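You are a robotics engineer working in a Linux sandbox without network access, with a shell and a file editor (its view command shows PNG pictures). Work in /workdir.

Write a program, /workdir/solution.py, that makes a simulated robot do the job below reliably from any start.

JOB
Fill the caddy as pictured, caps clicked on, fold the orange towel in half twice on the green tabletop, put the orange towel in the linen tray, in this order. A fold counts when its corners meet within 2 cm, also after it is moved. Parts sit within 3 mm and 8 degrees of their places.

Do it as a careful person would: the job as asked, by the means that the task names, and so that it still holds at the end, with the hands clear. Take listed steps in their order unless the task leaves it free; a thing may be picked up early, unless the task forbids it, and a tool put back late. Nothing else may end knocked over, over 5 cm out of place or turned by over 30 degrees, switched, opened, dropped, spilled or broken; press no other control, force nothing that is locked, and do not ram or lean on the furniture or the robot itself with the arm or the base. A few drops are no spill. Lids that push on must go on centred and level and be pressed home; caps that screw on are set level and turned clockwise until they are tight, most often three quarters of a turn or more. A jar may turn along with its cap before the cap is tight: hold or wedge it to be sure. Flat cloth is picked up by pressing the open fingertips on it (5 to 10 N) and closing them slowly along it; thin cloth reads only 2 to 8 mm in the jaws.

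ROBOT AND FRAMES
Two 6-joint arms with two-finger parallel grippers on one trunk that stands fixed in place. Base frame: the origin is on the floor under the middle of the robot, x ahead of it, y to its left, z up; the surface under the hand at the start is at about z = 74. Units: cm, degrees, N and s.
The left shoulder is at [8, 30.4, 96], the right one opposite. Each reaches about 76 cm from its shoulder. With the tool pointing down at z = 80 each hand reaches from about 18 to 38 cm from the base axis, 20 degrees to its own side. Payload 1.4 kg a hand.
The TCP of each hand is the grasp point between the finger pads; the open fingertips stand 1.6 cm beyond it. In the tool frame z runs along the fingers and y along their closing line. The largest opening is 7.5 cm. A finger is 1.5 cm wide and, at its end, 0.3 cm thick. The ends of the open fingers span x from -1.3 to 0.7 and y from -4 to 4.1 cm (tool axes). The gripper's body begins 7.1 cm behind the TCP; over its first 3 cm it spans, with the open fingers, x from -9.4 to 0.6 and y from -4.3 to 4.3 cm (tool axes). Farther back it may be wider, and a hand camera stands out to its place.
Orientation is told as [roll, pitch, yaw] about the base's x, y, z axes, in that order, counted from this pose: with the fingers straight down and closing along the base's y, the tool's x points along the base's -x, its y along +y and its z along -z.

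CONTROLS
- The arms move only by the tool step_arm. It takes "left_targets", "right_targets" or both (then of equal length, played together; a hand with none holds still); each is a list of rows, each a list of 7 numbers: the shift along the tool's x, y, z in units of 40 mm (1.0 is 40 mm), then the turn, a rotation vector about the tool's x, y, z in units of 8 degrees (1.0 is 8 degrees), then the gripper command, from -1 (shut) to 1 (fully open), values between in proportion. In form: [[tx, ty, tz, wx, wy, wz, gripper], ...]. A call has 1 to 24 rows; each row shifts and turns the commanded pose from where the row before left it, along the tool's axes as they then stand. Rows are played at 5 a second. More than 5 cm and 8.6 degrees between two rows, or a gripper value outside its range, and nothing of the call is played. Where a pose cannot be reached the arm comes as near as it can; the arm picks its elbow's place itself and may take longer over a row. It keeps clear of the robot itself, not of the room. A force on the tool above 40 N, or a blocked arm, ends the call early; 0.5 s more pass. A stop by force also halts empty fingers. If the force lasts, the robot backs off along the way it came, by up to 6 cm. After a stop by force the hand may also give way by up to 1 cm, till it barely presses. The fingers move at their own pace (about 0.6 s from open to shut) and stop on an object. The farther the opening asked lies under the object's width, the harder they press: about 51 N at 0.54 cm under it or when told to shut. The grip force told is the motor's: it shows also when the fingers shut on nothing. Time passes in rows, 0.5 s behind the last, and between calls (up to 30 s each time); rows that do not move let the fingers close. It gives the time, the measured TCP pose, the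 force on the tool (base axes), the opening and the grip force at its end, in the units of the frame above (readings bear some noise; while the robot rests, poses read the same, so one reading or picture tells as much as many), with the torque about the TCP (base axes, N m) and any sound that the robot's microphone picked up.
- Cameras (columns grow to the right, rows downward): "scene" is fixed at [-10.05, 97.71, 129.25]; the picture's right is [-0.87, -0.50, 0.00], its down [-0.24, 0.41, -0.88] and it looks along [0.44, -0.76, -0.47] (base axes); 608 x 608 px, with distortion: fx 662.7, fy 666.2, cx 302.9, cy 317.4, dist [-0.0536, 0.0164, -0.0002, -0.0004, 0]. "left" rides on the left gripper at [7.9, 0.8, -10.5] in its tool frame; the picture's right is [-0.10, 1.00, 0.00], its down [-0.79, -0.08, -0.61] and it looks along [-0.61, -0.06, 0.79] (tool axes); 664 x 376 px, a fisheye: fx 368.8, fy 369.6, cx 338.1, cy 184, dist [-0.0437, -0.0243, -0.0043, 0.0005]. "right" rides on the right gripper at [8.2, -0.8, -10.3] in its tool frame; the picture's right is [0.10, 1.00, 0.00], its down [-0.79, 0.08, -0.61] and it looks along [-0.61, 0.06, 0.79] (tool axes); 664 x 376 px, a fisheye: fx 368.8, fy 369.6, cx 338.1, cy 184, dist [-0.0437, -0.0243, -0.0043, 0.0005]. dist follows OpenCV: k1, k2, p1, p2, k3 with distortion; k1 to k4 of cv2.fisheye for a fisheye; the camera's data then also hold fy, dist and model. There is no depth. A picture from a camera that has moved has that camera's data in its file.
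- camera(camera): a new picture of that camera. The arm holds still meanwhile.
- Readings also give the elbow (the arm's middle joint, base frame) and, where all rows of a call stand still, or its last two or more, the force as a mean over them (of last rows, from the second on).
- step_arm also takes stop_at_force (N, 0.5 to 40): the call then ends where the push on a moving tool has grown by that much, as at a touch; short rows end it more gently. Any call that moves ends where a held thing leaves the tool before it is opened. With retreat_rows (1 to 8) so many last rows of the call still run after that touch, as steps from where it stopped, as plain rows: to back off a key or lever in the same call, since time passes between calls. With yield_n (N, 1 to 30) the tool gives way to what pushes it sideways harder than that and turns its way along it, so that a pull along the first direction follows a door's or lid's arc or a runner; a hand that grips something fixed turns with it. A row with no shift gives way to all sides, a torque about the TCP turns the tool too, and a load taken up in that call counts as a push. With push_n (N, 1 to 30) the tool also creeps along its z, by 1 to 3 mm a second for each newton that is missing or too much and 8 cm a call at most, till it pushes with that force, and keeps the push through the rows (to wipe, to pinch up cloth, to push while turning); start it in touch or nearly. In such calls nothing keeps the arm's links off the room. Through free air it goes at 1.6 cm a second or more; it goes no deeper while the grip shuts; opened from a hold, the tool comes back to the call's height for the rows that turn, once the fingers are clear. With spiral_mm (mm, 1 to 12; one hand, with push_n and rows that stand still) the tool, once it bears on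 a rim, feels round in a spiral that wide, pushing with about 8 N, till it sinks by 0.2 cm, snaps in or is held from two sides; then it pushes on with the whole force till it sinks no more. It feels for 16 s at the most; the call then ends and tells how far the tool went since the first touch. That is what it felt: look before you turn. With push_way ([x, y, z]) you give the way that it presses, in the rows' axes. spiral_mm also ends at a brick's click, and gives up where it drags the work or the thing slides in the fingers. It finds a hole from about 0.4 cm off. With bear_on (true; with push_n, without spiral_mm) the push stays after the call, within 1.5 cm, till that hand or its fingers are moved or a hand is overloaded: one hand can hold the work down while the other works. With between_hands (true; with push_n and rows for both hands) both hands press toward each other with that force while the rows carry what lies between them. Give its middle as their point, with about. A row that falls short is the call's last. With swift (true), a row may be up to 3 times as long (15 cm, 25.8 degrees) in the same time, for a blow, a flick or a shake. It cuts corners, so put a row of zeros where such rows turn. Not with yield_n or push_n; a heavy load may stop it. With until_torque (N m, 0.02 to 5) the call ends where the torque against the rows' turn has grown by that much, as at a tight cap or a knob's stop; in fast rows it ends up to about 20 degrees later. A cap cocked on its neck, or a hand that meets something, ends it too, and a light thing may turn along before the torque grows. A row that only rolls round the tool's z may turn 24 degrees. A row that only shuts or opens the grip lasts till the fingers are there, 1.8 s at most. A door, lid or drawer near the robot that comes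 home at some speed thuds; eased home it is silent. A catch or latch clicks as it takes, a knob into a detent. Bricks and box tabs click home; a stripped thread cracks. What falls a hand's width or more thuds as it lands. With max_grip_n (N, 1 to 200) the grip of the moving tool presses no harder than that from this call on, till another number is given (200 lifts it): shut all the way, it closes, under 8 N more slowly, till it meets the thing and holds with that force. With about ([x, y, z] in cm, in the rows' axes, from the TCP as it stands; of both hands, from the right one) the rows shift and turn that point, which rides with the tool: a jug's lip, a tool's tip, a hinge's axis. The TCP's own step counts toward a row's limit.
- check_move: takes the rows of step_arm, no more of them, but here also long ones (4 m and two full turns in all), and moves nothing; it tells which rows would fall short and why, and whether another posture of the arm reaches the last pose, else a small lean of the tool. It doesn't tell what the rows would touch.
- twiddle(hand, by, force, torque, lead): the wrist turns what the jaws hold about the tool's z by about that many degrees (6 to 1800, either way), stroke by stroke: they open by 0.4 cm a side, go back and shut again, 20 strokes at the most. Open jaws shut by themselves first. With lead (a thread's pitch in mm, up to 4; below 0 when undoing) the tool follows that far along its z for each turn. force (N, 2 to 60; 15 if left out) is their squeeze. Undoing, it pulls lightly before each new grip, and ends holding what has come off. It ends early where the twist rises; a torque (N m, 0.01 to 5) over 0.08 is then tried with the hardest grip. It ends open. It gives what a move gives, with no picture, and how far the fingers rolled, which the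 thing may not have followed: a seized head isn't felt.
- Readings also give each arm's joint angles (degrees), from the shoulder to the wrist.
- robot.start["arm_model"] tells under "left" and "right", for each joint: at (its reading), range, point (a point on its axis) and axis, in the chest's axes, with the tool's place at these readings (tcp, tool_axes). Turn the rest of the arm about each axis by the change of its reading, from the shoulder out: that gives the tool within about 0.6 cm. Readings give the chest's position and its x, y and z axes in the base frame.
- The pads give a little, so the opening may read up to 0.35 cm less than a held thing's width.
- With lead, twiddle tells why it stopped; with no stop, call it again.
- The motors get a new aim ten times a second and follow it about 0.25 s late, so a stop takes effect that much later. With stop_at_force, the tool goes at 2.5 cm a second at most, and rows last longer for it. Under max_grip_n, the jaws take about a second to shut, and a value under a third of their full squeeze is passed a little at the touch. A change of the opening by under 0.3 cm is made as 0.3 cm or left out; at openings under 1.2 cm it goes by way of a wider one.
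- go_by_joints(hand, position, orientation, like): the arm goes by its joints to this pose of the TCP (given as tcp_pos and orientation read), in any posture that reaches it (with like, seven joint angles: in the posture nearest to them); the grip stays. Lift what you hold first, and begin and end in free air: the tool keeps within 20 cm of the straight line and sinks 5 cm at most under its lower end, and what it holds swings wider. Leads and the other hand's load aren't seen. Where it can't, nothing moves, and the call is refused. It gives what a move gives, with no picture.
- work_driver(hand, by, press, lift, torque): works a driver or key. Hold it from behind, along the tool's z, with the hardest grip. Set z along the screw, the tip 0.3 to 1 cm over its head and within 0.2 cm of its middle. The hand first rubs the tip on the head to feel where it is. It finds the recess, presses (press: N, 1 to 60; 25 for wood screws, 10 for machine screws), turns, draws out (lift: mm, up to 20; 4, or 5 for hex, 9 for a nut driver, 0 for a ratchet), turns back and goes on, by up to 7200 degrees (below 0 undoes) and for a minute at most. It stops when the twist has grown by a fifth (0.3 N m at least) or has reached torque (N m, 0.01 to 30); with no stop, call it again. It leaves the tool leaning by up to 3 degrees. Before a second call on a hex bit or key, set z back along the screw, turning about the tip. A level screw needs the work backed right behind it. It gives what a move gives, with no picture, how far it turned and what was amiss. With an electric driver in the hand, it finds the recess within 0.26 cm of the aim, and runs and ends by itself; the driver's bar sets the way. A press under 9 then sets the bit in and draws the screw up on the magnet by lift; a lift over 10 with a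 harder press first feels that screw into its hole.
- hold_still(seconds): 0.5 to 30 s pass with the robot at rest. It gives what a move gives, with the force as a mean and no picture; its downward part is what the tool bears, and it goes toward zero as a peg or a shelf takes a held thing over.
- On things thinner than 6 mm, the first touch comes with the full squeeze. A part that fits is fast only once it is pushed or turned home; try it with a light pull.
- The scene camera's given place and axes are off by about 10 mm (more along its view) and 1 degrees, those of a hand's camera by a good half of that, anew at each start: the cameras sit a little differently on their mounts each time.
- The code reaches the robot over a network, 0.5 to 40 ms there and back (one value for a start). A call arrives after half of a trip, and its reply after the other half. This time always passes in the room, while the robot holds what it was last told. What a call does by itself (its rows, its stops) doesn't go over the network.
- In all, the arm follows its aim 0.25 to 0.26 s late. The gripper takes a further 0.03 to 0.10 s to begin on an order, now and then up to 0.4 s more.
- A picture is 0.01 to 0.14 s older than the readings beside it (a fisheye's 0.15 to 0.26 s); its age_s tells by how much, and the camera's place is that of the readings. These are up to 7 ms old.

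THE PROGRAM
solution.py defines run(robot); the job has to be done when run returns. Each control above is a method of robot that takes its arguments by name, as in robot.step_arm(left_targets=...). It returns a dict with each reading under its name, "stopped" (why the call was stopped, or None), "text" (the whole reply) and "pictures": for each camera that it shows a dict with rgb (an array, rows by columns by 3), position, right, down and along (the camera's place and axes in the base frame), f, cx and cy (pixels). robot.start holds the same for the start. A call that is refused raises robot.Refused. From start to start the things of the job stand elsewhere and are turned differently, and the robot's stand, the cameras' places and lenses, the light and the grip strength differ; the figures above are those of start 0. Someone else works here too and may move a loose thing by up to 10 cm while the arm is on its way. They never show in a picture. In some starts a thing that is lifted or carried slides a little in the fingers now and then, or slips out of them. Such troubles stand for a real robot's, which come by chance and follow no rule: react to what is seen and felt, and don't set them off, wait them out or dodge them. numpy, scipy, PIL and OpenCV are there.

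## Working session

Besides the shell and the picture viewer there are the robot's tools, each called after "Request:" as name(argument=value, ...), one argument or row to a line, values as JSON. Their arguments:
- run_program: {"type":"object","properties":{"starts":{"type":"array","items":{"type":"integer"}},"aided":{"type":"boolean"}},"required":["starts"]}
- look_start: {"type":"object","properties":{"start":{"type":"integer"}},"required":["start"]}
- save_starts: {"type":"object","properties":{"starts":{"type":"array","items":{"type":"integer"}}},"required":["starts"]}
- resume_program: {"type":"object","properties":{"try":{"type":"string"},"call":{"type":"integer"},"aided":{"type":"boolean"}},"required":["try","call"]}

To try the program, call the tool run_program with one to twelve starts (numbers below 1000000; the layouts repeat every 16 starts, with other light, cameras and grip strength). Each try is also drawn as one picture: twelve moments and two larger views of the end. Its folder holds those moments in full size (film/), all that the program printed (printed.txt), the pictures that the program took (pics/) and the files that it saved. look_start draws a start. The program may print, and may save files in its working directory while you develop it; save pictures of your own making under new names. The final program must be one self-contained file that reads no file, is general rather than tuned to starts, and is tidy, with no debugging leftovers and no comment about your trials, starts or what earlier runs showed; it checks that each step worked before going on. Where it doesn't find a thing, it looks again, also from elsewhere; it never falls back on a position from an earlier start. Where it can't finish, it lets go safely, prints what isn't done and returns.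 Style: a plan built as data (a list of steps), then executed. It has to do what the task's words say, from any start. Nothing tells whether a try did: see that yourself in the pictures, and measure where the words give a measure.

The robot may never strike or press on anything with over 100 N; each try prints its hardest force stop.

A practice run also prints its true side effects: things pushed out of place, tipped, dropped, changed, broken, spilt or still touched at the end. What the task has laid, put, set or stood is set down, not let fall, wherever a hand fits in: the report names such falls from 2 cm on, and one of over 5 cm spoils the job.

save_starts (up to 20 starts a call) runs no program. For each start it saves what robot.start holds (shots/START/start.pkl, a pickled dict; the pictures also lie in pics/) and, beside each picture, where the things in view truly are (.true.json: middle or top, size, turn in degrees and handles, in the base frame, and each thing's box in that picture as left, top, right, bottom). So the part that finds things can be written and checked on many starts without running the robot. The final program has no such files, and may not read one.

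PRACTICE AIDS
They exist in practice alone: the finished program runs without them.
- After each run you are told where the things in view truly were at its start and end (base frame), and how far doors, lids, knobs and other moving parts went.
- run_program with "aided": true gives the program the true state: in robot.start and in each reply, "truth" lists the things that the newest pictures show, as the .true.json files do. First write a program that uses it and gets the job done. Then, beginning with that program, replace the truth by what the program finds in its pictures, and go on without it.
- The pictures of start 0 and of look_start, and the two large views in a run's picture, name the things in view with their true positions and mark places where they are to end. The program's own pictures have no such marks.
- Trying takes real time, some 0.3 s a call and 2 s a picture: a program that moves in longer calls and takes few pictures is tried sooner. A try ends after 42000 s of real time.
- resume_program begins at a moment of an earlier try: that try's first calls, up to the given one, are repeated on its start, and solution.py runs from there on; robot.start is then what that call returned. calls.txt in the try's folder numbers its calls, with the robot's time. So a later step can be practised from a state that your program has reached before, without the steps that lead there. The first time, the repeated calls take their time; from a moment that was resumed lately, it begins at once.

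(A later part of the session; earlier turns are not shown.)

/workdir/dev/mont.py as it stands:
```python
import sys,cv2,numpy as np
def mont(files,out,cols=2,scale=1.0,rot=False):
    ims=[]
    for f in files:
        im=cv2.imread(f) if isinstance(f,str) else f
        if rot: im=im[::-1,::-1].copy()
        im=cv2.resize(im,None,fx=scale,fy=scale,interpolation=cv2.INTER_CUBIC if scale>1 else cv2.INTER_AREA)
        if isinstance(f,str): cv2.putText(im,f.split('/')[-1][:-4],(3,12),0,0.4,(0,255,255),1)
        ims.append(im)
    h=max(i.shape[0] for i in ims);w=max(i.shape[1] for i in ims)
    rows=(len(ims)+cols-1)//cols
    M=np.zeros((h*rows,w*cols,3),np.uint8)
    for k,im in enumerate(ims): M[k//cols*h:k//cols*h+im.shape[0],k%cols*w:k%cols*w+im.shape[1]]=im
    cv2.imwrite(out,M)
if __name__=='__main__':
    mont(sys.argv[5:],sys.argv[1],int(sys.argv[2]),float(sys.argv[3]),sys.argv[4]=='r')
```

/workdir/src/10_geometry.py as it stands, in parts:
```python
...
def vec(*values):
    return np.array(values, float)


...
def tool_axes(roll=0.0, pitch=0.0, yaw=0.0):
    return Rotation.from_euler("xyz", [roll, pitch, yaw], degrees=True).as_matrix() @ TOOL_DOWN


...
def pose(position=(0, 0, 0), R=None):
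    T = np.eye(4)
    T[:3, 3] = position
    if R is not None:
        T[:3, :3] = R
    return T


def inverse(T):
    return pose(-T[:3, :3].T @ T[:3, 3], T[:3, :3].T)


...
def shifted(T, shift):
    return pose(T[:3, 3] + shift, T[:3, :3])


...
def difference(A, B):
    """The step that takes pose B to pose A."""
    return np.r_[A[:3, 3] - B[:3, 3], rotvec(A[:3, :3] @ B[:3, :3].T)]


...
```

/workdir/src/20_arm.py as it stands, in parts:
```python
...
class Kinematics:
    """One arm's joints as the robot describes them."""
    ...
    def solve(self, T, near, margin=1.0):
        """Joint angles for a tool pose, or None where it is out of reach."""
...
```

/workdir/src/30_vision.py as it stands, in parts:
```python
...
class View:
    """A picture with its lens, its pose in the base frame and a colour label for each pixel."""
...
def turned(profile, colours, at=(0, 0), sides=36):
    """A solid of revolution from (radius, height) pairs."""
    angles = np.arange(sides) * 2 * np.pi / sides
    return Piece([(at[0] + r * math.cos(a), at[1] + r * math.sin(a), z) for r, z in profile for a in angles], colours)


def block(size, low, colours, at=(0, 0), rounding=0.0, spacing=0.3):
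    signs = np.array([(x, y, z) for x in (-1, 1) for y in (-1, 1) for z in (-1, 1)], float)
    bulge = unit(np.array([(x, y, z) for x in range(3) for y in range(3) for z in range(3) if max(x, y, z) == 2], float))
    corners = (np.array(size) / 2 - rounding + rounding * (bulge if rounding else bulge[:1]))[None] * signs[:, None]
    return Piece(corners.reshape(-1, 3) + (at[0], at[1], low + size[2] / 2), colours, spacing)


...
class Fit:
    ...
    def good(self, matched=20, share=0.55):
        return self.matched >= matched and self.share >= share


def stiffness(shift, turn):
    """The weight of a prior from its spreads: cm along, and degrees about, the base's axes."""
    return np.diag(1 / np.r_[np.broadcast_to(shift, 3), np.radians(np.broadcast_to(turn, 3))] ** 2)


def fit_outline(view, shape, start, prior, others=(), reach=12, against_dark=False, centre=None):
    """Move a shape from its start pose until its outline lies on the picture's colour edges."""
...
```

View /workdir/v/a.png

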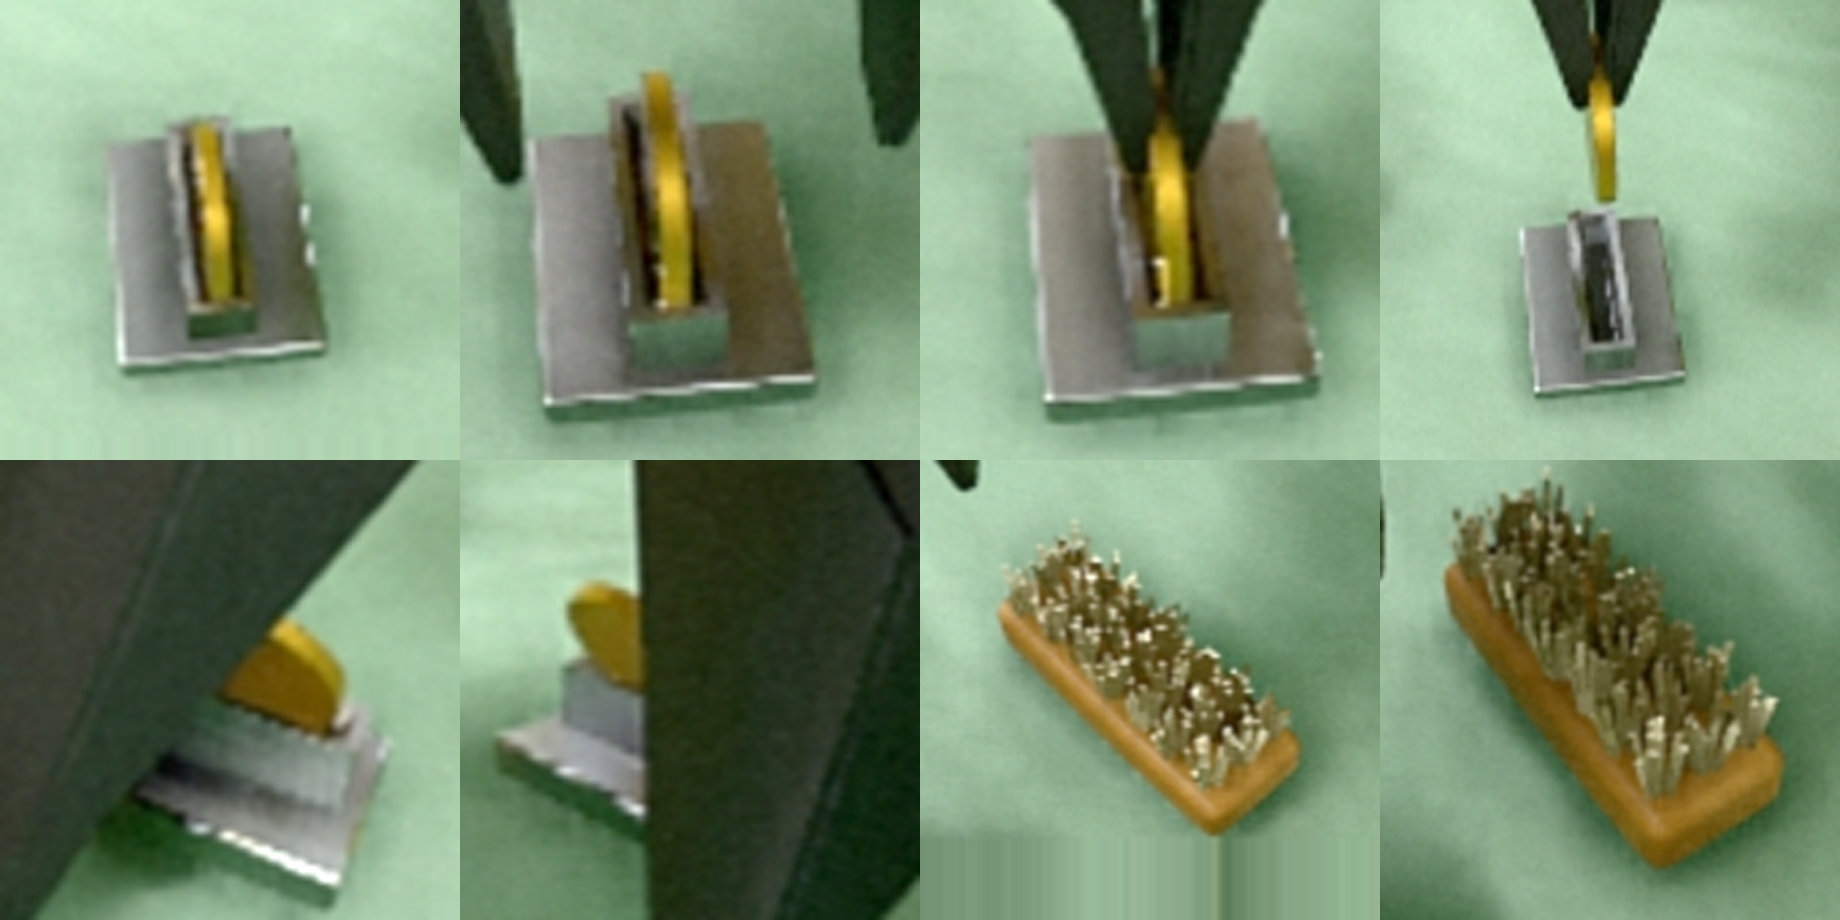

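```bash
cd /workdir && cat > src/35_things.py <<'EOF'

# ---------------------------------------------------------------- the things of the job

WHITE = (PALE, GREY)
FLOOR = 0.8
RING_Y = {BLUE: 7.19, GREEN: 0.98, PINK: -5.23}
RING_X = 3.3


def bottle_shape(colour):
    return [turned([(1.85, 0), (1.89, 0.05), (1.89, 3.3)], [colour]),
            turned([(1.92, 3.3), (1.92, 7.08)], [PALE]),
            turned([(1.89, 7.08), (1.89, 7.71), (1.31, 8.48)], [colour]),
            turned([(1.34, 8.8), (1.34, 9.04)], [colour]),
            turned([(0.89, 8.48), (0.89, 10.04), (0.76, 10.2)], [colour])]


def cap_shape(colour):
    return [turned([(1.35, 0), (1.35, 1.87), (1.23, 2.0)], [colour])]


MUG = [turned([(2.15, 0), (2.47, 6.95), (2.42, 7.0)], [YELLOW])]
SOAP = [block((3.4, 5.0, 2.17), 0, WHITE, rounding=0.51)]
CADDY = [block((12.37, 21.6, 0.585), FLOOR - 0.585, WHITE, rounding=0.29),
         turned([(2.65, FLOOR), (2.65, 2.37)], WHITE, (-3.0, 7.77)),
         block((4.15, 5.7, 0.87), FLOOR, WHITE, (-3.17, 1.63)),
         block((3.15, 7.15, 0.87), FLOOR, WHITE, (-3.17, -5.06)),
         block((3.45, 1.0, 1.22), FLOOR, WHITE, (3.23, -9.7))]
CADDY += [turned([(2.365, FLOOR), (2.365, 3.37)], [colour], (RING_X, y)) for colour, y in RING_Y.items()]
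EOF
cat > dev/a13.py <<'EOF'
exec(open('dev/vt.py').read())
am,rec=pickle.load(open('runs/005_start13/cal.pkl','rb'))
K=Kinematics(am['left'],vec(0,0,96))
C=pose((55,36.5,74))
out=[]
for i,r in enumerate(rec):
    if 'pic' not in r: continue
    p=r['pic'];p=p['pictures']['left'] if 'pictures' in p else p
    v=View(p);f=fit_outline(v,CADDY,shifted(C,(0,0,-1)),stiffness(3,5),reach=40)
    f=fit_outline(v,CADDY,f.pose,stiffness(3,5),reach=6)
    q=np.array(r['read']['left_joint angles'])[K.JOINTS]
    Tr=pose(r['read']['left_tcp_pos'],tool_axes(*r['read']['left_orientation']))
    cam=C@inverse(f.pose)@v.pose
    e=difference(cam,v.pose)
    print(i,q,f.matched,round(f.share,2),e[:3],np.degrees(e[3:]))
    qp=np.array(rec[i-1]['read']['left_joint angles'])[K.JOINTS]
    if f.good(60,.6): out.append(dict(q=q,Tr=Tr,vp=v.pose,fp=f.pose,info=f.information,C=C,qp=qp,cmd=r['cmd']))
pickle.dump((am,out),open('v/k13.pkl','wb'))
print(am['left'])
EOF
python3 dev/a13.py
```

```text
0 [-8.2 27.2 76.1 66.7 89.  -7.9] 339 0.96 [-0.88 -0.33  0.48] [ 0.77 -1.26 -0.37]
1 [ 6.5 44.  57.6 78.5 92.3 32.2] 250 0.95 [-0.71 -0.29  0.06] [ 1.01 -2.03 -0.14]
2 [ -0.9   6.8 112.1  50.9  96.3  18. ] 223 0.9 [-0.81 -0.46  0.22] [ 0.78 -1.68 -0.2 ]
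3 [ 21.4   4.8 102.9  53.8  94.7  19.6] 293 0.92 [-0.92 -0.15  0.08] [ 0.69 -1.99  0.1 ]
4 [ 1.6 23.  74.2 72.3 88.5 54.5] 273 0.93 [-0.82 -0.54  0.37] [ 1.1  -1.29 -0.28]
5 [-34.3  32.3  64.6  69.   92.4 -37.3] 231 0.9 [-0.72  0.16  0.37] [ 0.52 -1.49 -0.56]
6 [ -7.    9.8  89.6  58.   91.6 -20.6] 278 0.96 [-0.97 -0.12  0.39] [ 0.8  -1.71  0.13]
7 [-32.9  -3.5 106.5  66.3  90.5 -35.7] 235 0.95 [-0.97 -0.07  0.56] [ 1.15 -1.55 -0.39]
8 [-46.2   4.7 111.7  54.6  76.1 -64.1] 230 0.88 [-1.02  0.23  0.31] [ 0.9  -1.78 -0.2 ]
9 [ 4.6 25.9 68.9 68.5 90.3 41.1] 267 0.92 [-0.91 -0.2   0.27] [ 0.93 -1.54  0.04]
10 [ 17.3  19.5  84.3  56.3 103.8  29.1] 250 0.92 [-0.78 -0.48  0.04] [ 0.92 -1.52  0.27]
11 [ -9.8 -22.5 118.3  60.6  91.9  -9.3] 347 0.94 [-1.07 -0.42  0.13] [ 1.14 -1.94 -0.01]
12 [ -4.5  42.7  36.4  77.9 100.5  46. ] 25 0.71 [-0.18 -0.07  0.61] [ 0.55  0.19 -0.22]
13 [-6.6 35.9 68.7 67.9 89.1 -2.3] 314 0.92 [-0.61 -0.02  0.49] [ 0.63 -1.41 -0.44]
14 [-26.1  10.6 105.6  70.5  83.2  -1.5] 210 0.99 [-0.76  0.45  0.06] [ 0.73 -2.04 -0.71]
15 [-26.7  23.7  74.4  68.2  85.3 -52.7] 250 0.96 [-0.77  0.16  0.51] [ 0.81 -1.69 -0.46]
16 [-32.3  28.   77.3  80.   77.1 -78.4] 226 0.9 [-0.3   0.49  0.58] [ 0.75 -1.9  -0.39]
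17 [-25.1  48.5  46.5  74.6  80.2 -80.4] 255 0.85 [-0.47  0.57  0.61] [ 0.18 -1.53 -0.24]
18 [18.  35.2 62.5 76.5 92.8 46.6] 236 0.93 [-0.85 -0.45 -0.03] [ 1.   -1.96  0.01]
19 [-26.5  13.7  98.5  71.3  93.  -43.7] 283 0.93 [-0.52  0.03  0.48] [ 0.55 -1.91 -0.16]
20 [  8.8  34.4  70.2  63.  107.4  25.2] 236 0.96 [-0.64 -0.45  0.27] [ 0.82 -1.38  0.13]
21 [ 38.  -10.1 105.2  79.7 113.8  73.9] 279 0.93 [-1.01 -1.11 -0.14] [ 0.65 -1.49  0.32]
22 [-23.1  -9.6 110.1  62.6  88.5   6.1] 334 0.92 [-1.02 -0.22  0.39] [ 1.1  -1.35 -0.25]
23 [ -4.6  10.9 102.   51.5  85.1  17.3] 282 0.95 [-0.87 -0.25  0.22] [ 1.27 -1.64  0.25]
24 [ 27.6  31.5  73.8  78.3 103.6  73.1] 228 0.9 [-0.62 -0.73 -0.77] [ 1.06 -2.24  0.24]
25 [-11.5 -16.6 123.8  56.2  80.9   8.3] 255 0.9 [-1.08 -0.23 -0.09] [ 1.22 -2.04 -0.  ]
26 [-30.3  12.6 101.8  53.1  92.5 -49.1] 164 0.92 [-0.74  0.22  0.34] [ 0.4  -1.83 -0.68]
27 [ -6.2  30.4  62.8  79.1  91.6 -30.8] 328 0.95 [-0.62 -0.1   0.6 ] [ 0.87 -1.66  0.03]
28 [ -6.4  20.8  82.6  76.7  99.9 -29.7] 291 0.97 [-0.56 -0.6   0.59] [ 0.92 -1.65 -0.13]
29 [-16.    9.8  89.3  81.7  92.1 -51.9] 270 0.94 [-0.43 -0.04  0.59] [ 0.63 -1.86 -0.42]
30 [-20.7 -11.  124.2  54.8  81.2 -28.1] 275 0.91 [-1.06 -0.48  0.16] [ 1.43 -2.05  0.23]
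31 [-15.    9.8  94.5  63.2  88.7 -12.2] 320 0.94 [-0.84 -0.26  0.5 ] [ 1.13 -1.55  0.14]
32 [ 0.3 27.  77.4 70.1 94.6 65. ] 309 0.96 [-0.88 -0.46  0.1 ] [ 1.03 -1.82  0.03]
33 [-33.7  23.1  78.4  69.   66.3 -50.5] 252 0.88 [-0.68  0.41  0.46] [ 0.94 -1.43 -0.26]
34 [-15.5  35.9  63.9  60.3  82.5  -4.9] 173 0.85 [-0.96  0.22  0.41] [ 0.85 -1.57 -0.12]
35 [-11.7  21.3  89.6  64.5  93.   31.5] 289 0.97 [-0.62 -0.22  0.45] [ 0.82 -1.28  0.02]
36 [ 12.2  -9.  108.   65.7  92.2  16. ] 275 0.9 [-0.86 -0.75 -0.34] [ 1.26 -2.27  0.57]
37 [ 24.8  -6.5 124.1  45.6  93.9  53.9] 139 0.91 [-1.11 -0.33  0.29] [ 0.85 -1.5  -0.17]
38 [  2.4   4.  110.   60.8  88.9  11.5] 232 0.94 [-0.78 -1.15  0.05] [ 1.77 -2.01  0.49]
39 [ 20.4  26.3  72.8  59.6 101.   47.1] 296 0.92 [-0.96 -0.24  0.16] [ 0.79 -1.51  0.05]
40 [ 29.6  -9.8 117.1  66.7 101.4  50. ] 196 0.9 [-0.89 -0.78 -0.15] [ 0.74 -1.99  0.23]
41 [-0.4 27.  62.3 69.9 83.4 11.5] 153 0.81 [-0.95 -0.19  0.24] [ 1.06 -1.71 -0.1 ]
42 [-6.4 42.2 58.  67.7 90.6 26.1] 224 0.96 [-0.61 -0.28  0.48] [ 0.83 -1.05 -0.39]
43 [11.5 25.1 84.9 65.6 88.9 70.7] 268 0.94 [-0.84 -0.47 -0.24] [ 1.31 -1.99  0.08]
44 [-19.1  15.7  89.5  82.2  89.5  12.1] 232 0.9 [-0.58 -0.06  0.26] [ 0.88 -1.81 -0.51]
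45 [-7.  52.7 49.5 63.3 88.6 -6.8] 187 0.81 [-0.6   0.05  0.56] [ 0.95 -1.14  0.05]
46 [-5.9 52.9 49.1 63.3 88.6 -6.6] 194 0.86 [-0.59  0.2   0.52] [ 0.76 -1.19  0.28]
48 [-3.9 52.9 49.1 63.2 88.6 -6.6] 170 0.88 [-0.59  0.12  0.55] [ 0.81 -1.23  0.26]
52 [-5.2 52.9 49.2 62.9 88.6 -6.6] 174 0.87 [-0.49 -0.22  0.57] [ 0.89 -1.03 -0.15]
53 [-5.6 52.9 49.2 62.9 88.6 -6.6] 173 0.84 [-0.52 -0.26  0.55] [ 0.91 -1.12 -0.16]
54 [-6.6 52.9 49.2 62.9 88.6 -6.6] 189 0.85 [-0.47 -0.26  0.57] [ 0.84 -1.   -0.26]
55 [-7.5 52.9 49.7 62.3 88.6 -6.6] 189 0.82 [-0.51 -0.06  0.57] [ 0.7  -1.09 -0.38]
58 [-7.1 52.9 49.  62.9 88.6 -6.6] 175 0.76 [-0.53  0.16  0.56] [ 0.68 -1.03  0.05]
59 [-7.  53.1 49.5 62.4 88.6 -6.6] 188 0.81 [-0.52  0.18  0.71] [ 0.64 -1.    0.08]
61 [-7.  55.4 49.7 62.4 88.6 -6.6] 201 0.86 [-0.48  0.14  0.58] [ 0.68 -1.02  0.02]
65 [-7.  55.3 49.5 62.4 88.6 -6.5] 202 0.87 [-0.48  0.1   0.54] [ 0.71 -0.95 -0.09]
66 [-6.9 55.2 49.3 62.6 88.6 -6.6] 205 0.87 [-0.59  0.11  0.48] [ 0.63 -0.85  0.01]
67 [-6.9 54.3 49.6 62.3 88.6 -6.5] 192 0.83 [-0.48  0.23  0.39] [ 0.53 -0.57 -0.18]
68 [-6.9 53.1 49.7 62.3 88.5 -6.5] 195 0.83 [-0.58  0.09  0.11] [ 0.66 -0.12  0.13]
71 [-7.  53.3 49.5 62.4 88.6 -6.5] 185 0.79 [-0.51  0.02  0.55] [ 0.82 -1.14 -0.  ]
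72 [-6.9 53.2 49.8 62.6 88.7 -6.5] 188 0.8 [-0.5   0.18  0.49] [ 0.61 -1.21 -0.12]
74 [-6.9 53.1 51.9 62.6 88.6 -6.5] 203 0.81 [-0.46  0.01  0.63] [ 0.98 -1.42  0.1 ]
78 [-6.9 53.2 51.2 62.4 88.6 -6.5] 198 0.85 [-0.43  0.18  0.47] [ 0.64 -1.06 -0.09]
79 [-6.9 53.2 49.7 62.9 88.6 -6.5] 191 0.81 [-0.65  0.1   0.54] [ 0.7  -0.91  0.02]
80 [-6.9 53.3 49.5 62.9 88.6 -6.5] 187 0.8 [-0.55  0.17  0.55] [ 0.6  -0.98 -0.1 ]
81 [-6.9 53.4 48.3 63.1 88.6 -6.5] 175 0.78 [-0.52  0.11  0.55] [ 0.69 -0.77  0.03]
84 [-7.  53.3 49.9 62.4 88.6 -6.5] 186 0.79 [-0.45  0.11  0.51] [ 0.69 -1.26 -0.07]
85 [-6.9 53.3 49.6 64.3 88.6 -6.5] 197 0.82 [-0.46  0.14  0.5 ] [ 0.67 -1.16 -0.1 ]
87 [-7.  53.3 49.4 68.1 88.5 -6.5] 232 0.89 [-0.46 -0.05  0.51] [ 0.91 -1.1   0.07]
91 [-6.9 53.3 49.3 66.  88.5 -6.5] 214 0.85 [-0.51  0.05  0.56] [ 0.75 -1.08 -0.03]
92 [-6.9 53.3 49.1 65.2 88.5 -6.5] 210 0.85 [-0.55  0.    0.63] [ 0.76 -0.59  0.06]
93 [-7.  53.3 49.2 63.1 88.5 -6.5] 187 0.81 [-0.56  0.08  0.57] [ 0.66 -0.98 -0.11]
94 [-7.  53.4 49.1 61.3 88.5 -6.5] 167 0.79 [-0.6  -0.01  0.55] [ 0.89 -1.14  0.15]
97 [-6.9 53.3 49.3 62.1 88.6 -6.5] 175 0.78 [-0.6   0.15  0.51] [ 0.68 -1.2  -0.06]
98 [-6.9 53.4 49.1 62.9 90.2 -6.5] 186 0.79 [-0.44  0.02  0.53] [ 0.58 -1.26 -0.05]
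100 [-6.9 53.3 49.1 62.8 94.2 -6.6] 189 0.82 [-0.57  0.03  0.54] [ 0.27 -0.76 -0.06]
104 [-6.9 53.4 49.5 62.6 91.6 -6.6] 197 0.83 [-0.57  0.03  0.54] [ 0.85 -1.04 -0.03]
105 [-6.9 53.3 49.5 62.6 91.  -6.6] 188 0.79 [-0.57  0.04  0.55] [ 0.9  -1.05  0.08]
106 [-6.9 53.3 49.5 62.5 89.  -6.5] 189 0.8 [-0.52  0.08  0.58] [ 1.05 -0.75  0.04]
107 [-6.9 53.3 49.5 62.5 87.  -6.5] 179 0.78 [-0.55  0.17  0.54] [ 0.85 -1.11 -0.03]
110 [-6.8 53.3 49.5 62.4 88.3 -6.5] 186 0.81 [-0.58  0.1   0.5 ] [ 0.62 -1.17 -0.01]
111 [-6.9 53.4 49.5 62.4 88.4 -4.8] 183 0.8 [-0.61  0.15  0.5 ] [ 0.8  -1.27 -0.38]
113 [-6.9 53.3 49.8 62.1 88.4 -0.8] 203 0.89 [-0.5  -0.01  0.53] [ 0.93 -0.95 -0.04]
117 [-6.9 53.4 48.8 63.  88.5 -3.4] 188 0.85 [-0.5   0.05  0.56] [ 0.73 -0.97  0.08]
118 [-6.8 53.4 48.9 63.  88.6 -4.1] 184 0.82 [-0.52 -0.    0.56] [ 0.66 -1.03  0.14]
119 [-6.9 53.4 49.2 62.5 88.5 -6.2] 186 0.81 [-0.5  -0.    0.56] [ 0.72 -0.97  0.23]
120 [-6.9 53.4 49.1 62.7 88.5 -8.2] 190 0.82 [-0.48 -0.04  0.57] [ 0.57 -0.97  0.53]
123 [-6.8 53.4 49.2 62.7 88.6 -6.8] 190 0.82 [-0.55  0.18  0.51] [ 0.79 -1.06 -0.33]
{'at': [2.98, 5.71, 0.0, 103.16, 70.61, 90.34, 2.98], 'range': [[-148.0, 173.0], [-88.0, 118.0], [0.0, 0.0], [2.0, 175.0], [-88.0, 88.0], [2.0, 178.0], [-118.0, 118.0]], 'point': [[6.0, 30.0, -4.09], [8.0, 29.89, 0.0], [8.0, 29.89, 0.0], [10.62, 29.76, 26.27], [35.71, 28.45, 24.02], [39.72, 28.24, 16.66], [35.81, 28.47, 13.09]], 'axis': [[0.0, 0.0, -1.0], [0.052, 0.9986, 0.0], [0.0, 0.0, 0.0], [0.052, 0.9986, 0.0], [0.052, 0.9986, 0.0], [0.9986, -0.052, 0.009], [-0.0093, -0.0054, 0.9999]], 'slides': [False, False, False, False, False, False, False], 'tcp': [31.53, 28.54, -0.05], 'tool_axes': [[-1.0, -0.0001, -0.0093], [-0.0001, 1.0, 0.0054], [0.0093, 0.0054, -0.9999]]}
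```

```bash
cd /workdir && cat dev/e3.py; cat > dev/a14.py <<'EOF'
exec(open('dev/vt.py').read())
am,rec=pickle.load(open('runs/005_start13/cal.pkl','rb'))
K=Kinematics(am['left'],vec(0,0,96))
qp=None
for i,r in enumerate(rec):
    q=np.array(r['read']['left_joint angles'])[K.JOINTS]
    Tr=pose(r['read']['left_tcp_pos'],tool_axes(*r['read']['left_orientation']))
    c=r['cmd'];T=c if isinstance(c,np.ndarray) and c.shape==(4,4) else pose(c[0],c[1])
    qc=K.solve(T,q,0)
    if qp is not None and (i<30 or i>44): print(i,'dcmd',(qc-qcp).round(1),'dq',(q-qp).round(1),'lag',(qc-q))
    qp=q;qcp=qc
EOF
python3 dev/a14.py
```

```text
def run(robot):
    b=Bot(robot); k=Kin(robot.start['arm_model']['left'])
    rec=[]
    r=robot.check_move(left_targets=[[0,0,-1,0,0,0,1]]);print(r['text'],list(r.keys()))
    r=robot.check_move(left_targets=[[-10,0,-1,0,0,0,1]]);print(r['text'],list(r.keys()))
    rng=np.random.default_rng(0)
    p=[45,36,95];o=[0,-10,0]
    b.last=robot.go_by_joints(hand='left',position=p,orientation=o);print(b.last['text'][:400])
    b.cmd['left']=(np.array(p,float),ori(*o))
    def note(pic):
        d=dict(cmd=b.cmd['left'],read={a:v for a,v in b.last.items() if a not in('pictures','truth')})
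        if pic: d['pic']=b.pic('left')['pictures']['left']
        rec.append(d)
    note(True)
    n=0
    while n<44:
        p=np.array([rng.uniform(25,60),rng.uniform(10,60),rng.uniform(91,103)])
        tgt=np.array([55,36,75.])+rng.normal(size=3)*[6,8,0]
        az=np.degrees(np.arctan2(tgt[1]-p[1],tgt[0]-p[0]+10))
        o=[rng.uniform(-12,12),rng.uniform(-25,8),np.clip(az+rng.uniform(-20,20),-70,70)]
        R=ori(*o)
        p0,Ra=b.cmd['left'];ok=True;q=None
        for f in np.linspace(0,1,8):
            q,e=k.ik(p0+(p-p0)*f,Ra@ex(rv(Ra.T@R)*f),q)
            if e>0.05 or q[3]>84 or q[2]<15: ok=False
        if not ok or p[0]>56: continue
        b.move('left',p,R,hold=2);note(True);n+=1
    b.move('left',[50,36,94],ori(0,-15,0),hold=2)
    b.move('left',[56,36,88],ori(0,-15,0),hold=2);note(True)
    q0=k.ik(*b.cmd['left'])[0]
    for j in range(6):
        for d in (1,2,3,2.6,2.2,1.8,1.4,1,0,-1,-0.7,-0.4,0):
            q=q0.copy();q[j]+=d*(1 if j<3 else 2)
            b.move('left',*k.fk(q));note(d in(3,1.4,1,-1,0))
    pickle.dump((robot.start['arm_model'],rec),open('cal.pkl','wb'))
1 dcmd [ 15.2  16.5 -18.   11.9   4.1  41. ] dq [ 14.7  16.8 -18.5  11.8   3.3  40.1] lag [ 0.26  0.53 -0.08  0.05  0.36  0.49]
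2 dcmd [ -7.9 -38.7  55.3 -28.1   3.8 -15. ] dq [ -7.4 -37.2  54.5 -27.6   4.  -14.2] lag [-0.27 -0.94  0.71 -0.47  0.14 -0.29]
3 dcmd [ 22.9  -0.5 -10.6   3.9  -2.1   2.1] dq [22.3 -2.  -9.2  2.9 -1.6  1.6] lag [ 0.29  0.6  -0.7   0.51 -0.38  0.19]
4 dcmd [-20.4  18.4 -28.7  18.3  -6.3  35. ] dq [-19.8  18.2 -28.7  18.5  -6.2  34.9] lag [-0.3   0.75 -0.72  0.29 -0.49  0.25]
5 dcmd [-35.7   9.4  -9.6  -4.    4.4 -92.6] dq [-35.9   9.3  -9.6  -3.3   3.9 -91.8] lag [-0.15  0.9  -0.69 -0.45  0.02 -0.54]
6 dcmd [ 27.6 -24.4  26.6 -11.3  -0.5  17.4] dq [ 27.3 -22.5  25.  -11.   -0.8  16.7] lag [ 0.18 -1.03  0.9  -0.7   0.32  0.14]
7 dcmd [-26.5 -12.7  16.4   9.5  -1.7 -15.7] dq [-25.9 -13.3  16.9   8.3  -1.1 -15.1] lag [-0.42 -0.38  0.44  0.47 -0.31 -0.49]
8 dcmd [-13.2   9.3   5.1 -12.5 -14.5 -28.3] dq [-13.3   8.2   5.2 -11.7 -14.4 -28.4] lag [-0.29  0.74  0.29 -0.34 -0.43 -0.44]
9 dcmd [ 51.3  20.9 -43.2  14.3  14.9 106.2] dq [ 50.8  21.2 -42.8  13.9  14.2 105.2] lag [ 0.23  0.41 -0.08  0.1   0.27  0.59]
10 dcmd [ 12.6  -7.8  16.1 -12.8  13.4 -13. ] dq [ 12.7  -6.4  15.4 -12.2  13.5 -12. ] lag [ 0.16 -1.    0.67 -0.55  0.13 -0.42]
11 dcmd [-27.5 -41.2  33.7   5.5 -12.5 -38.4] dq [-27.1 -42.   34.    4.3 -11.9 -38.4] lag [-0.27 -0.18  0.4   0.69 -0.47 -0.39]
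12 dcmd [  5.7  66.2 -82.8  16.7   8.9  55.9] dq [  5.3  65.2 -81.9  17.3   8.6  55.3] lag [ 0.15  0.78 -0.51  0.08 -0.2   0.22]
13 dcmd [ -2.6  -8.4  33.3 -10.5 -11.6 -48.9] dq [ -2.1  -6.8  32.3 -10.  -11.4 -48.3] lag [-0.33 -0.82  0.5  -0.38 -0.43 -0.4 ]
14 dcmd [-19.7 -25.1  37.1   3.3  -6.    0.7] dq [-19.5 -25.3  36.9   2.6  -5.9   0.8] lag [-0.52 -0.65  0.67  0.33 -0.56 -0.54]
15 dcmd [ -0.6  14.7 -32.7  -2.8   2.1 -51.1] dq [ -0.6  13.1 -31.2  -2.3   2.1 -51.2] lag [-0.55  0.95 -0.88 -0.15 -0.6  -0.42]
16 dcmd [ -5.4   4.1   4.   12.3  -7.9 -25.7] dq [ -5.6   4.3   2.9  11.8  -8.2 -25.7] lag [-0.3   0.76  0.26  0.35 -0.34 -0.37]
17 dcmd [  7.6  20.3 -31.3  -5.5   3.5  -2.2] dq [  7.2  20.5 -30.8  -5.4   3.1  -2. ] lag [ 0.15  0.59 -0.2   0.26  0.09 -0.54]
18 dcmd [ 43.1 -13.1  15.4   2.3  12.6 128.1] dq [ 43.1 -13.3  16.    1.9  12.6 127. ] lag [ 0.19  0.79 -0.83  0.65  0.12  0.59]
19 dcmd [-45.1 -22.9  37.5  -5.9   0.1 -91.4] dq [-44.5 -21.5  36.   -5.2   0.2 -90.3] lag [-0.39 -0.56  0.66 -0.   -0.01 -0.47]
20 dcmd [ 35.9  21.6 -29.2  -8.2  14.5  69.7] dq [ 35.3  20.7 -28.3  -8.3  14.4  68.9] lag [ 0.16  0.38 -0.21  0.11  0.12  0.3 ]
21 dcmd [ 29.1 -45.8  35.7  16.9   6.6  48.6] dq [ 29.2 -44.5  35.   16.7   6.4  48.7] lag [ 0.08 -0.92  0.45  0.34  0.29  0.21]
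22 dcmd [-61.7   2.1   3.6 -17.8 -26.3 -68.9] dq [-61.1   0.5   4.9 -17.1 -25.3 -67.8] lag [-0.5   0.71 -0.84 -0.36 -0.68 -0.89]
23 dcmd [ 19.3  20.6  -8.1 -10.8  -3.3  12.4] dq [ 18.5  20.5  -8.1 -11.1  -3.4  11.2] lag [ 0.26  0.83 -0.87 -0.1  -0.55  0.28]
24 dcmd [ 32.   20.5 -28.2  27.3  19.3  56.1] dq [ 32.2  20.6 -28.2  26.8  18.5  55.8] lag [ 0.1   0.69 -0.88  0.43  0.2   0.54]
25 dcmd [-40.  -48.9  51.1 -21.7 -23.7 -66.3] dq [-39.1 -48.1  50.  -22.1 -22.7 -64.8] lag [-0.79 -0.11  0.17  0.81 -0.85 -0.99]
26 dcmd [-18.3  30.  -22.7  -4.2  12.9 -56.5] dq [-18.8  29.2 -22.   -3.1  11.6 -57.4] lag [-0.24  0.73 -0.57 -0.32  0.45 -0.13]
27 dcmd [ 24.4  17.8 -39.4  27.   -1.8  18.7] dq [ 24.1  17.8 -39.   26.   -0.9  18.3] lag [ 0.06  0.75 -1.01  0.71 -0.49  0.22]
28 dcmd [ -0.5 -11.   20.9  -3.2   9.    0.9] dq [-0.2 -9.6 19.8 -2.4  8.3  1.1] lag [-0.19 -0.65  0.1  -0.07  0.2  -0.01]
29 dcmd [ -9.9 -11.    6.7   5.8  -8.5 -22.9] dq [ -9.6 -11.    6.7   5.   -7.8 -22.2] lag [-0.5  -0.61  0.08  0.77 -0.49 -0.66]
45 dcmd [ 12.7  38.  -39.2 -20.3  -1.  -18.1] dq [ 12.1  37.  -40.  -18.9  -0.9 -18.9] lag [ 0.15  0.66 -0.46 -0.6  -0.37  0.18]
46 dcmd [ 1. -0.  0. -0.  0.  0.] dq [ 1.1  0.2 -0.4  0.   0.   0.2] lag [ 0.05  0.45 -0.04 -0.61 -0.37 -0.02]
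47 dcmd [ 1. -0.  0. -0. -0.  0.] dq [0.9 0.  0.  0.  0.  0. ] lag [ 0.15  0.45 -0.04 -0.62 -0.37 -0.02]
48 dcmd [ 1.  0. -0. -0.  0. -0.] dq [ 1.1  0.   0.  -0.1  0.   0. ] lag [ 0.05  0.45 -0.04 -0.52 -0.37 -0.02]
49 dcmd [-0.4 -0.   0.  -0.  -0.   0. ] dq [-0.3 -0.1  0.  -0.1  0.   0. ] lag [-0.05  0.55 -0.03 -0.42 -0.37 -0.02]
50 dcmd [-0.4 -0.   0.  -0.  -0.   0. ] dq [-0.1  0.   0.1 -0.3  0.   0. ] lag [-0.35  0.54 -0.13 -0.12 -0.37 -0.02]
51 dcmd [-0.4  0.  -0.   0.   0.  -0. ] dq [-0.5  0.1 -0.1  0.1 -0.1  0. ] lag [-0.25  0.45 -0.03 -0.22 -0.27 -0.02]
52 dcmd [-0.4  0.  -0.  -0.   0.  -0. ] dq [-0.4  0.   0.1  0.   0.1  0. ] lag [-0.25  0.45 -0.13 -0.22 -0.37 -0.02]
53 dcmd [-0.4  0.  -0.   0.   0.  -0. ] dq [-0.4  0.   0.   0.   0.   0. ] lag [-0.25  0.45 -0.13 -0.22 -0.37 -0.02]
54 dcmd [-1. -0.  0. -0. -0. -0.] dq [-1.  0.  0.  0.  0.  0.] lag [-0.25  0.45 -0.13 -0.22 -0.37 -0.02]
55 dcmd [-1. -0.  0. -0. -0.  0.] dq [-0.9  0.   0.5 -0.6  0.   0. ] lag [-0.35  0.44 -0.62  0.37 -0.37 -0.02]
56 dcmd [ 0.3  0.  -0.   0.   0.   0. ] dq [ 0.1  0.  -0.3  0.3  0.   0. ] lag [-0.15  0.45 -0.33  0.08 -0.37 -0.02]
57 dcmd [ 0.3  0.  -0.   0.   0.   0. ] dq [ 0.2  0.1 -0.3  0.2  0.   0. ] lag [-0.05  0.35 -0.04 -0.12 -0.37 -0.02]
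58 dcmd [ 0.4 -0.   0.  -0.   0.   0. ] dq [ 0.1 -0.1 -0.1  0.1  0.   0. ] lag [ 0.25  0.44  0.07 -0.22 -0.36 -0.02]
59 dcmd [-0.  1. -0.  0. -0. -0.] dq [ 0.1  0.2  0.5 -0.5  0.   0. ] lag [ 0.15  1.25 -0.45  0.29 -0.37 -0.02]
60 dcmd [-0.  1.  0. -0. -0.  0.] dq [0.  0.9 0.3 0.  0.  0. ] lag [ 0.15  1.35 -0.75  0.29 -0.37 -0.02]
61 dcmd [-0.  1. -0.  0. -0. -0.] dq [ 0.   1.4 -0.1  0.   0.   0. ] lag [ 0.15  0.95 -0.65  0.29 -0.37 -0.02]
62 dcmd [ 0.  -0.4  0.  -0.   0.   0. ] dq [0.  0.  0.  0.1 0.  0. ] lag [ 0.15  0.54 -0.63  0.18 -0.36 -0.02]
63 dcmd [ 0.  -0.4 -0.   0.  -0.  -0. ] dq [ 0.   0.  -0.3  0.2  0.   0.1] lag [ 0.15  0.15 -0.34 -0.02 -0.37 -0.12]
64 dcmd [-0.  -0.4  0.  -0.   0.  -0. ] dq [ 0.1 -0.1  0.  -0.3  0.1  0. ] lag [ 0.05 -0.15 -0.33  0.28 -0.46 -0.12]
65 dcmd [-0.  -0.4 -0.   0.  -0.   0. ] dq [-0.1  0.   0.1  0.  -0.1  0. ] lag [ 0.15 -0.55 -0.45  0.29 -0.37 -0.12]
66 dcmd [-0.  -0.4  0.  -0.  -0.  -0. ] dq [ 0.1 -0.1 -0.2  0.2  0.  -0.1] lag [ 0.05 -0.85 -0.25  0.09 -0.37 -0.02]
67 dcmd [ 0. -1.  0. -0.  0.  0.] dq [ 0.  -0.9  0.3 -0.3  0.   0.1] lag [ 0.05 -0.95 -0.55  0.39 -0.37 -0.12]
68 dcmd [ 0. -1. -0.  0. -0.  0.] dq [ 0.  -1.2  0.1  0.  -0.1  0. ] lag [ 0.05 -0.75 -0.65  0.39 -0.27 -0.12]
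69 dcmd [-0.   0.3 -0.   0.  -0.  -0. ] dq [-0.1  0.2 -0.2  0.4  0.   0. ] lag [ 0.15 -0.65 -0.45 -0.01 -0.27 -0.12]
70 dcmd [ 0.   0.3 -0.   0.   0.  -0. ] dq [0.1 0.  0.  0.  0.2 0. ] lag [ 0.05 -0.35 -0.45 -0.01 -0.47 -0.12]
71 dcmd [ 0.   0.4  0.  -0.   0.   0. ] dq [-0.1  0.   0.  -0.3 -0.1  0. ] lag [ 0.15  0.05 -0.43  0.28 -0.37 -0.12]
72 dcmd [-0.  0.  1.  0. -0.  0.] dq [ 0.1 -0.1  0.3  0.2  0.1  0. ] lag [ 0.05  0.15  0.26  0.09 -0.47 -0.12]
73 dcmd [-0.  0.  1.  0. -0. -0.] dq [ 0.   0.1  0.7  0.1 -0.1  0. ] lag [ 0.05  0.05  0.55 -0.01 -0.37 -0.12]
74 dcmd [ 0. -0.  1. -0.  0. -0.] dq [ 0.  -0.2  1.4 -0.1  0.   0. ] lag [ 0.05  0.25  0.16  0.09 -0.37 -0.12]
75 dcmd [ 0.   0.  -0.4  0.   0.  -0. ] dq [ 0.   0.2 -0.3  0.4  0.   0. ] lag [ 0.05  0.05  0.05 -0.31 -0.36 -0.12]
76 dcmd [ 0.  -0.  -0.4 -0.   0.  -0. ] dq [ 0.   0.   0.  -0.3  0.1  0. ] lag [ 0.05  0.05 -0.34 -0.01 -0.46 -0.12]
77 dcmd [ 0.  -0.  -0.4 -0.  -0.   0. ] dq [ 0.  -0.1 -0.1 -0.1 -0.2  0. ] lag [ 0.05  0.14 -0.63  0.08 -0.26 -0.12]
78 dcmd [-0.  -0.  -0.4 -0.   0.  -0. ] dq [ 0.   0.  -0.3 -0.2  0.1  0. ] lag [ 0.05  0.14 -0.73  0.28 -0.36 -0.12]
79 dcmd [-0.   0.  -0.4  0.  -0.   0. ] dq [ 0.   0.  -1.5  0.5  0.   0. ] lag [ 0.05  0.15  0.36 -0.21 -0.37 -0.12]
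80 dcmd [ 0. -0. -1. -0.  0. -0.] dq [ 0.   0.1 -0.2  0.   0.   0. ] lag [ 0.05  0.05 -0.44 -0.21 -0.36 -0.12]
81 dcmd [ 0.  0. -1.  0.  0. -0.] dq [ 0.   0.1 -1.2  0.2  0.   0. ] lag [ 0.05 -0.05 -0.25 -0.41 -0.36 -0.12]
82 dcmd [-0.   0.   0.3 -0.  -0.   0. ] dq [ 0.  -0.1  0.  -0.2  0.   0. ] lag [ 0.05  0.05  0.05 -0.21 -0.36 -0.12]
83 dcmd [-0.  -0.   0.3 -0.   0.   0. ] dq [ 0.   0.   0.8 -0.5  0.   0. ] lag [ 0.05  0.05 -0.43  0.28 -0.36 -0.12]
84 dcmd [ 0.  -0.   0.4 -0.  -0.  -0. ] dq [-0.1  0.   0.8  0.   0.   0. ] lag [ 0.15  0.04 -0.82  0.27 -0.36 -0.12]
85 dcmd [-0.  0. -0.  2.  0.  0.] dq [ 0.1  0.  -0.3  1.9  0.   0. ] lag [ 0.05  0.04 -0.53  0.38 -0.36 -0.12]
86 dcmd [-0.  0. -0.  2. -0.  0.] dq [ 0.   0.  -0.2  2.   0.   0. ] lag [ 0.05  0.05 -0.34  0.38 -0.37 -0.12]
87 dcmd [-0. -0.  0.  2. -0. -0.] dq [-0.1  0.   0.   1.8 -0.1  0. ] lag [ 0.15  0.05 -0.34  0.58 -0.27 -0.12]
88 dcmd [ 0.   0.  -0.  -0.8  0.  -0. ] dq [ 0.1  0.  -0.1  0.1  0.1  0. ] lag [ 0.05  0.05 -0.25 -0.31 -0.36 -0.12]
89 dcmd [-0.   0.  -0.  -0.8 -0.   0. ] dq [ 0.   0.  -0.2 -0.6 -0.1  0. ] lag [ 0.05  0.05 -0.05 -0.51 -0.26 -0.12]
90 dcmd [-0.  -0.   0.  -0.8 -0.   0. ] dq [ 0.   0.   0.2 -1.1  0.   0. ] lag [ 0.05  0.05 -0.25 -0.21 -0.26 -0.12]
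91 dcmd [ 0.   0.  -0.  -0.8  0.  -0. ] dq [ 0.   0.   0.  -0.5  0.   0. ] lag [ 0.05  0.05 -0.25 -0.51 -0.26 -0.12]
92 dcmd [-0.   0.  -0.  -0.8 -0.   0. ] dq [ 0.   0.  -0.2 -0.8  0.   0. ] lag [ 0.05  0.05 -0.05 -0.51 -0.26 -0.12]
93 dcmd [ 0. -0.  0. -2. -0.  0.] dq [-0.1  0.   0.1 -2.1  0.   0. ] lag [ 0.15  0.05 -0.15 -0.41 -0.27 -0.12]
94 dcmd [ 0.  0. -0. -2.  0. -0.] dq [ 0.   0.1 -0.1 -1.8  0.   0. ] lag [ 0.15 -0.05 -0.05 -0.61 -0.27 -0.12]
95 dcmd [-0.  -0.   0.   0.6  0.   0. ] dq [ 0.1 -0.1  0.   0.   0.1  0. ] lag [ 0.05  0.05 -0.05 -0.01 -0.36 -0.12]
96 dcmd [-0.  -0.   0.   0.6 -0.   0. ] dq [ 0.   0.   0.2  0.1 -0.1  0. ] lag [ 0.05  0.05 -0.24  0.48 -0.27 -0.12]
97 dcmd [-0.  -0.   0.   0.8 -0.   0. ] dq [0.  0.  0.  0.7 0.1 0. ] lag [ 0.05  0.05 -0.24  0.58 -0.37 -0.12]
98 dcmd [ 0.  0. -0.  0.  2. -0.] dq [ 0.   0.1 -0.2  0.8  1.6  0. ] lag [ 0.05 -0.05 -0.05 -0.21  0.03 -0.12]
99 dcmd [-0. -0.  0. -0.  2. -0.] dq [ 0.  -0.1  0.4 -0.5  2.1  0. ] lag [ 0.05  0.05 -0.44  0.28 -0.07 -0.12]
100 dcmd [-0.  0. -0.  0.  2.  0.] dq [ 0.   0.  -0.4  0.4  1.9 -0.1] lag [ 0.05  0.05 -0.05 -0.11  0.03 -0.02]
101 dcmd [ 0.  -0.   0.  -0.  -0.8 -0. ] dq [ 0.  -0.1  0.5 -0.4 -0.3  0.1] lag [ 0.05  0.14 -0.53  0.28 -0.46 -0.12]
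102 dcmd [ 0.  -0.   0.  -0.  -0.8 -0. ] dq [-0.1  0.1  0.1 -0.1 -0.8 -0.1] lag [ 0.15  0.04 -0.63  0.38 -0.47 -0.02]
103 dcmd [-0.  -0.   0.  -0.  -0.8  0. ] dq [ 0.1  0.   0.1 -0.2 -0.6  0. ] lag [ 0.05  0.04 -0.72  0.57 -0.66 -0.02]
104 dcmd [ 0.   0.  -0.   0.  -0.8 -0. ] dq [ 0.   0.1 -0.3  0.5 -0.9  0. ] lag [ 0.05 -0.05 -0.44  0.08 -0.56 -0.02]
105 dcmd [ 0.   0.  -0.   0.  -0.8  0. ] dq [ 0.  -0.1  0.   0.  -0.6  0. ] lag [ 0.05  0.05 -0.44  0.08 -0.76 -0.02]
106 dcmd [-0. -0.  0. -0. -2.  0.] dq [ 0.   0.   0.  -0.1 -2.   0.1] lag [ 0.05  0.04 -0.44  0.18 -0.76 -0.12]
107 dcmd [-0. -0.  0.  0. -2.  0.] dq [ 0.  0.  0.  0. -2.  0.] lag [ 0.05  0.04 -0.44  0.18 -0.76 -0.12]
108 dcmd [-0.   0.  -0.  -0.   0.6  0. ] dq [0.  0.  0.  0.  0.1 0. ] lag [ 0.05  0.05 -0.44  0.18 -0.26 -0.12]
109 dcmd [-0.   0.   0.  -0.   0.6  0. ] dq [ 0.   0.   0.  -0.1  0.4  0. ] lag [ 0.05  0.05 -0.44  0.28 -0.07 -0.12]
110 dcmd [-0.   0.  -0.  -0.   0.8 -0. ] dq [0.1 0.  0.  0.  0.8 0. ] lag [-0.05  0.05 -0.44  0.28 -0.07 -0.12]
111 dcmd [-0. -0.  0.  0. -0.  2.] dq [-0.1  0.1  0.   0.   0.1  1.7] lag [ 0.05 -0.05 -0.44  0.28 -0.17  0.18]
112 dcmd [-0. -0.  0. -0.  0.  2.] dq [ 0.1 -0.1  0.3 -0.3  0.   2. ] lag [-0.05  0.04 -0.72  0.57 -0.17  0.18]
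113 dcmd [ 0. -0.  0.  0. -0.  2.] dq [-0.1  0.   0.   0.   0.   2. ] lag [ 0.05  0.04 -0.72  0.57 -0.17  0.18]
114 dcmd [ 0.   0.  -0.   0.   0.  -0.8] dq [ 0.1  0.1 -0.5  0.6  0.1 -0.3] lag [-0.05 -0.05 -0.24 -0.02 -0.26 -0.32]
115 dcmd [-0.  -0.   0.  -0.  -0.  -0.8] dq [ 0.  -0.1  0.3 -0.6  0.  -0.6] lag [-0.05  0.04 -0.53  0.58 -0.27 -0.52]
116 dcmd [ 0.   0.  -0.   0.   0.  -0.8] dq [ 0.   0.1 -0.3  0.5  0.1 -0.6] lag [-0.05 -0.05 -0.24  0.08 -0.36 -0.72]
117 dcmd [-0.   0.  -0.   0.  -0.  -0.8] dq [-0.1  0.  -0.5  0.4 -0.1 -1.1] lag [ 0.05 -0.05  0.25 -0.31 -0.26 -0.42]
118 dcmd [ 0.  -0.   0.  -0.   0.  -0.8] dq [ 0.1  0.   0.1  0.   0.1 -0.7] lag [-0.05 -0.05  0.15 -0.31 -0.36 -0.52]
119 dcmd [-0. -0.  0. -0. -0. -2.] dq [-0.1  0.   0.3 -0.5 -0.1 -2.1] lag [ 0.05 -0.05 -0.14  0.18 -0.26 -0.42]
120 dcmd [ 0.  0. -0.  0.  0. -2.] dq [ 0.   0.  -0.1  0.2  0.  -2. ] lag [ 0.05 -0.05 -0.05 -0.01 -0.26 -0.42]
121 dcmd [-0.   0.  -0.   0.  -0.   0.6] dq [0.  0.  0.1 0.  0.  0.1] lag [ 0.05 -0.05 -0.15 -0.01 -0.27  0.08]
122 dcmd [-0.   0.  -0.   0.   0.   0.6] dq [0.1 0.  0.  0.  0.1 0.5] lag [-0.05 -0.05 -0.15 -0.01 -0.37  0.18]
123 dcmd [-0.  -0.   0.  -0.  -0.   0.8] dq [0.  0.  0.  0.  0.  0.8] lag [-0.05 -0.05 -0.15 -0.01 -0.37  0.18]
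```

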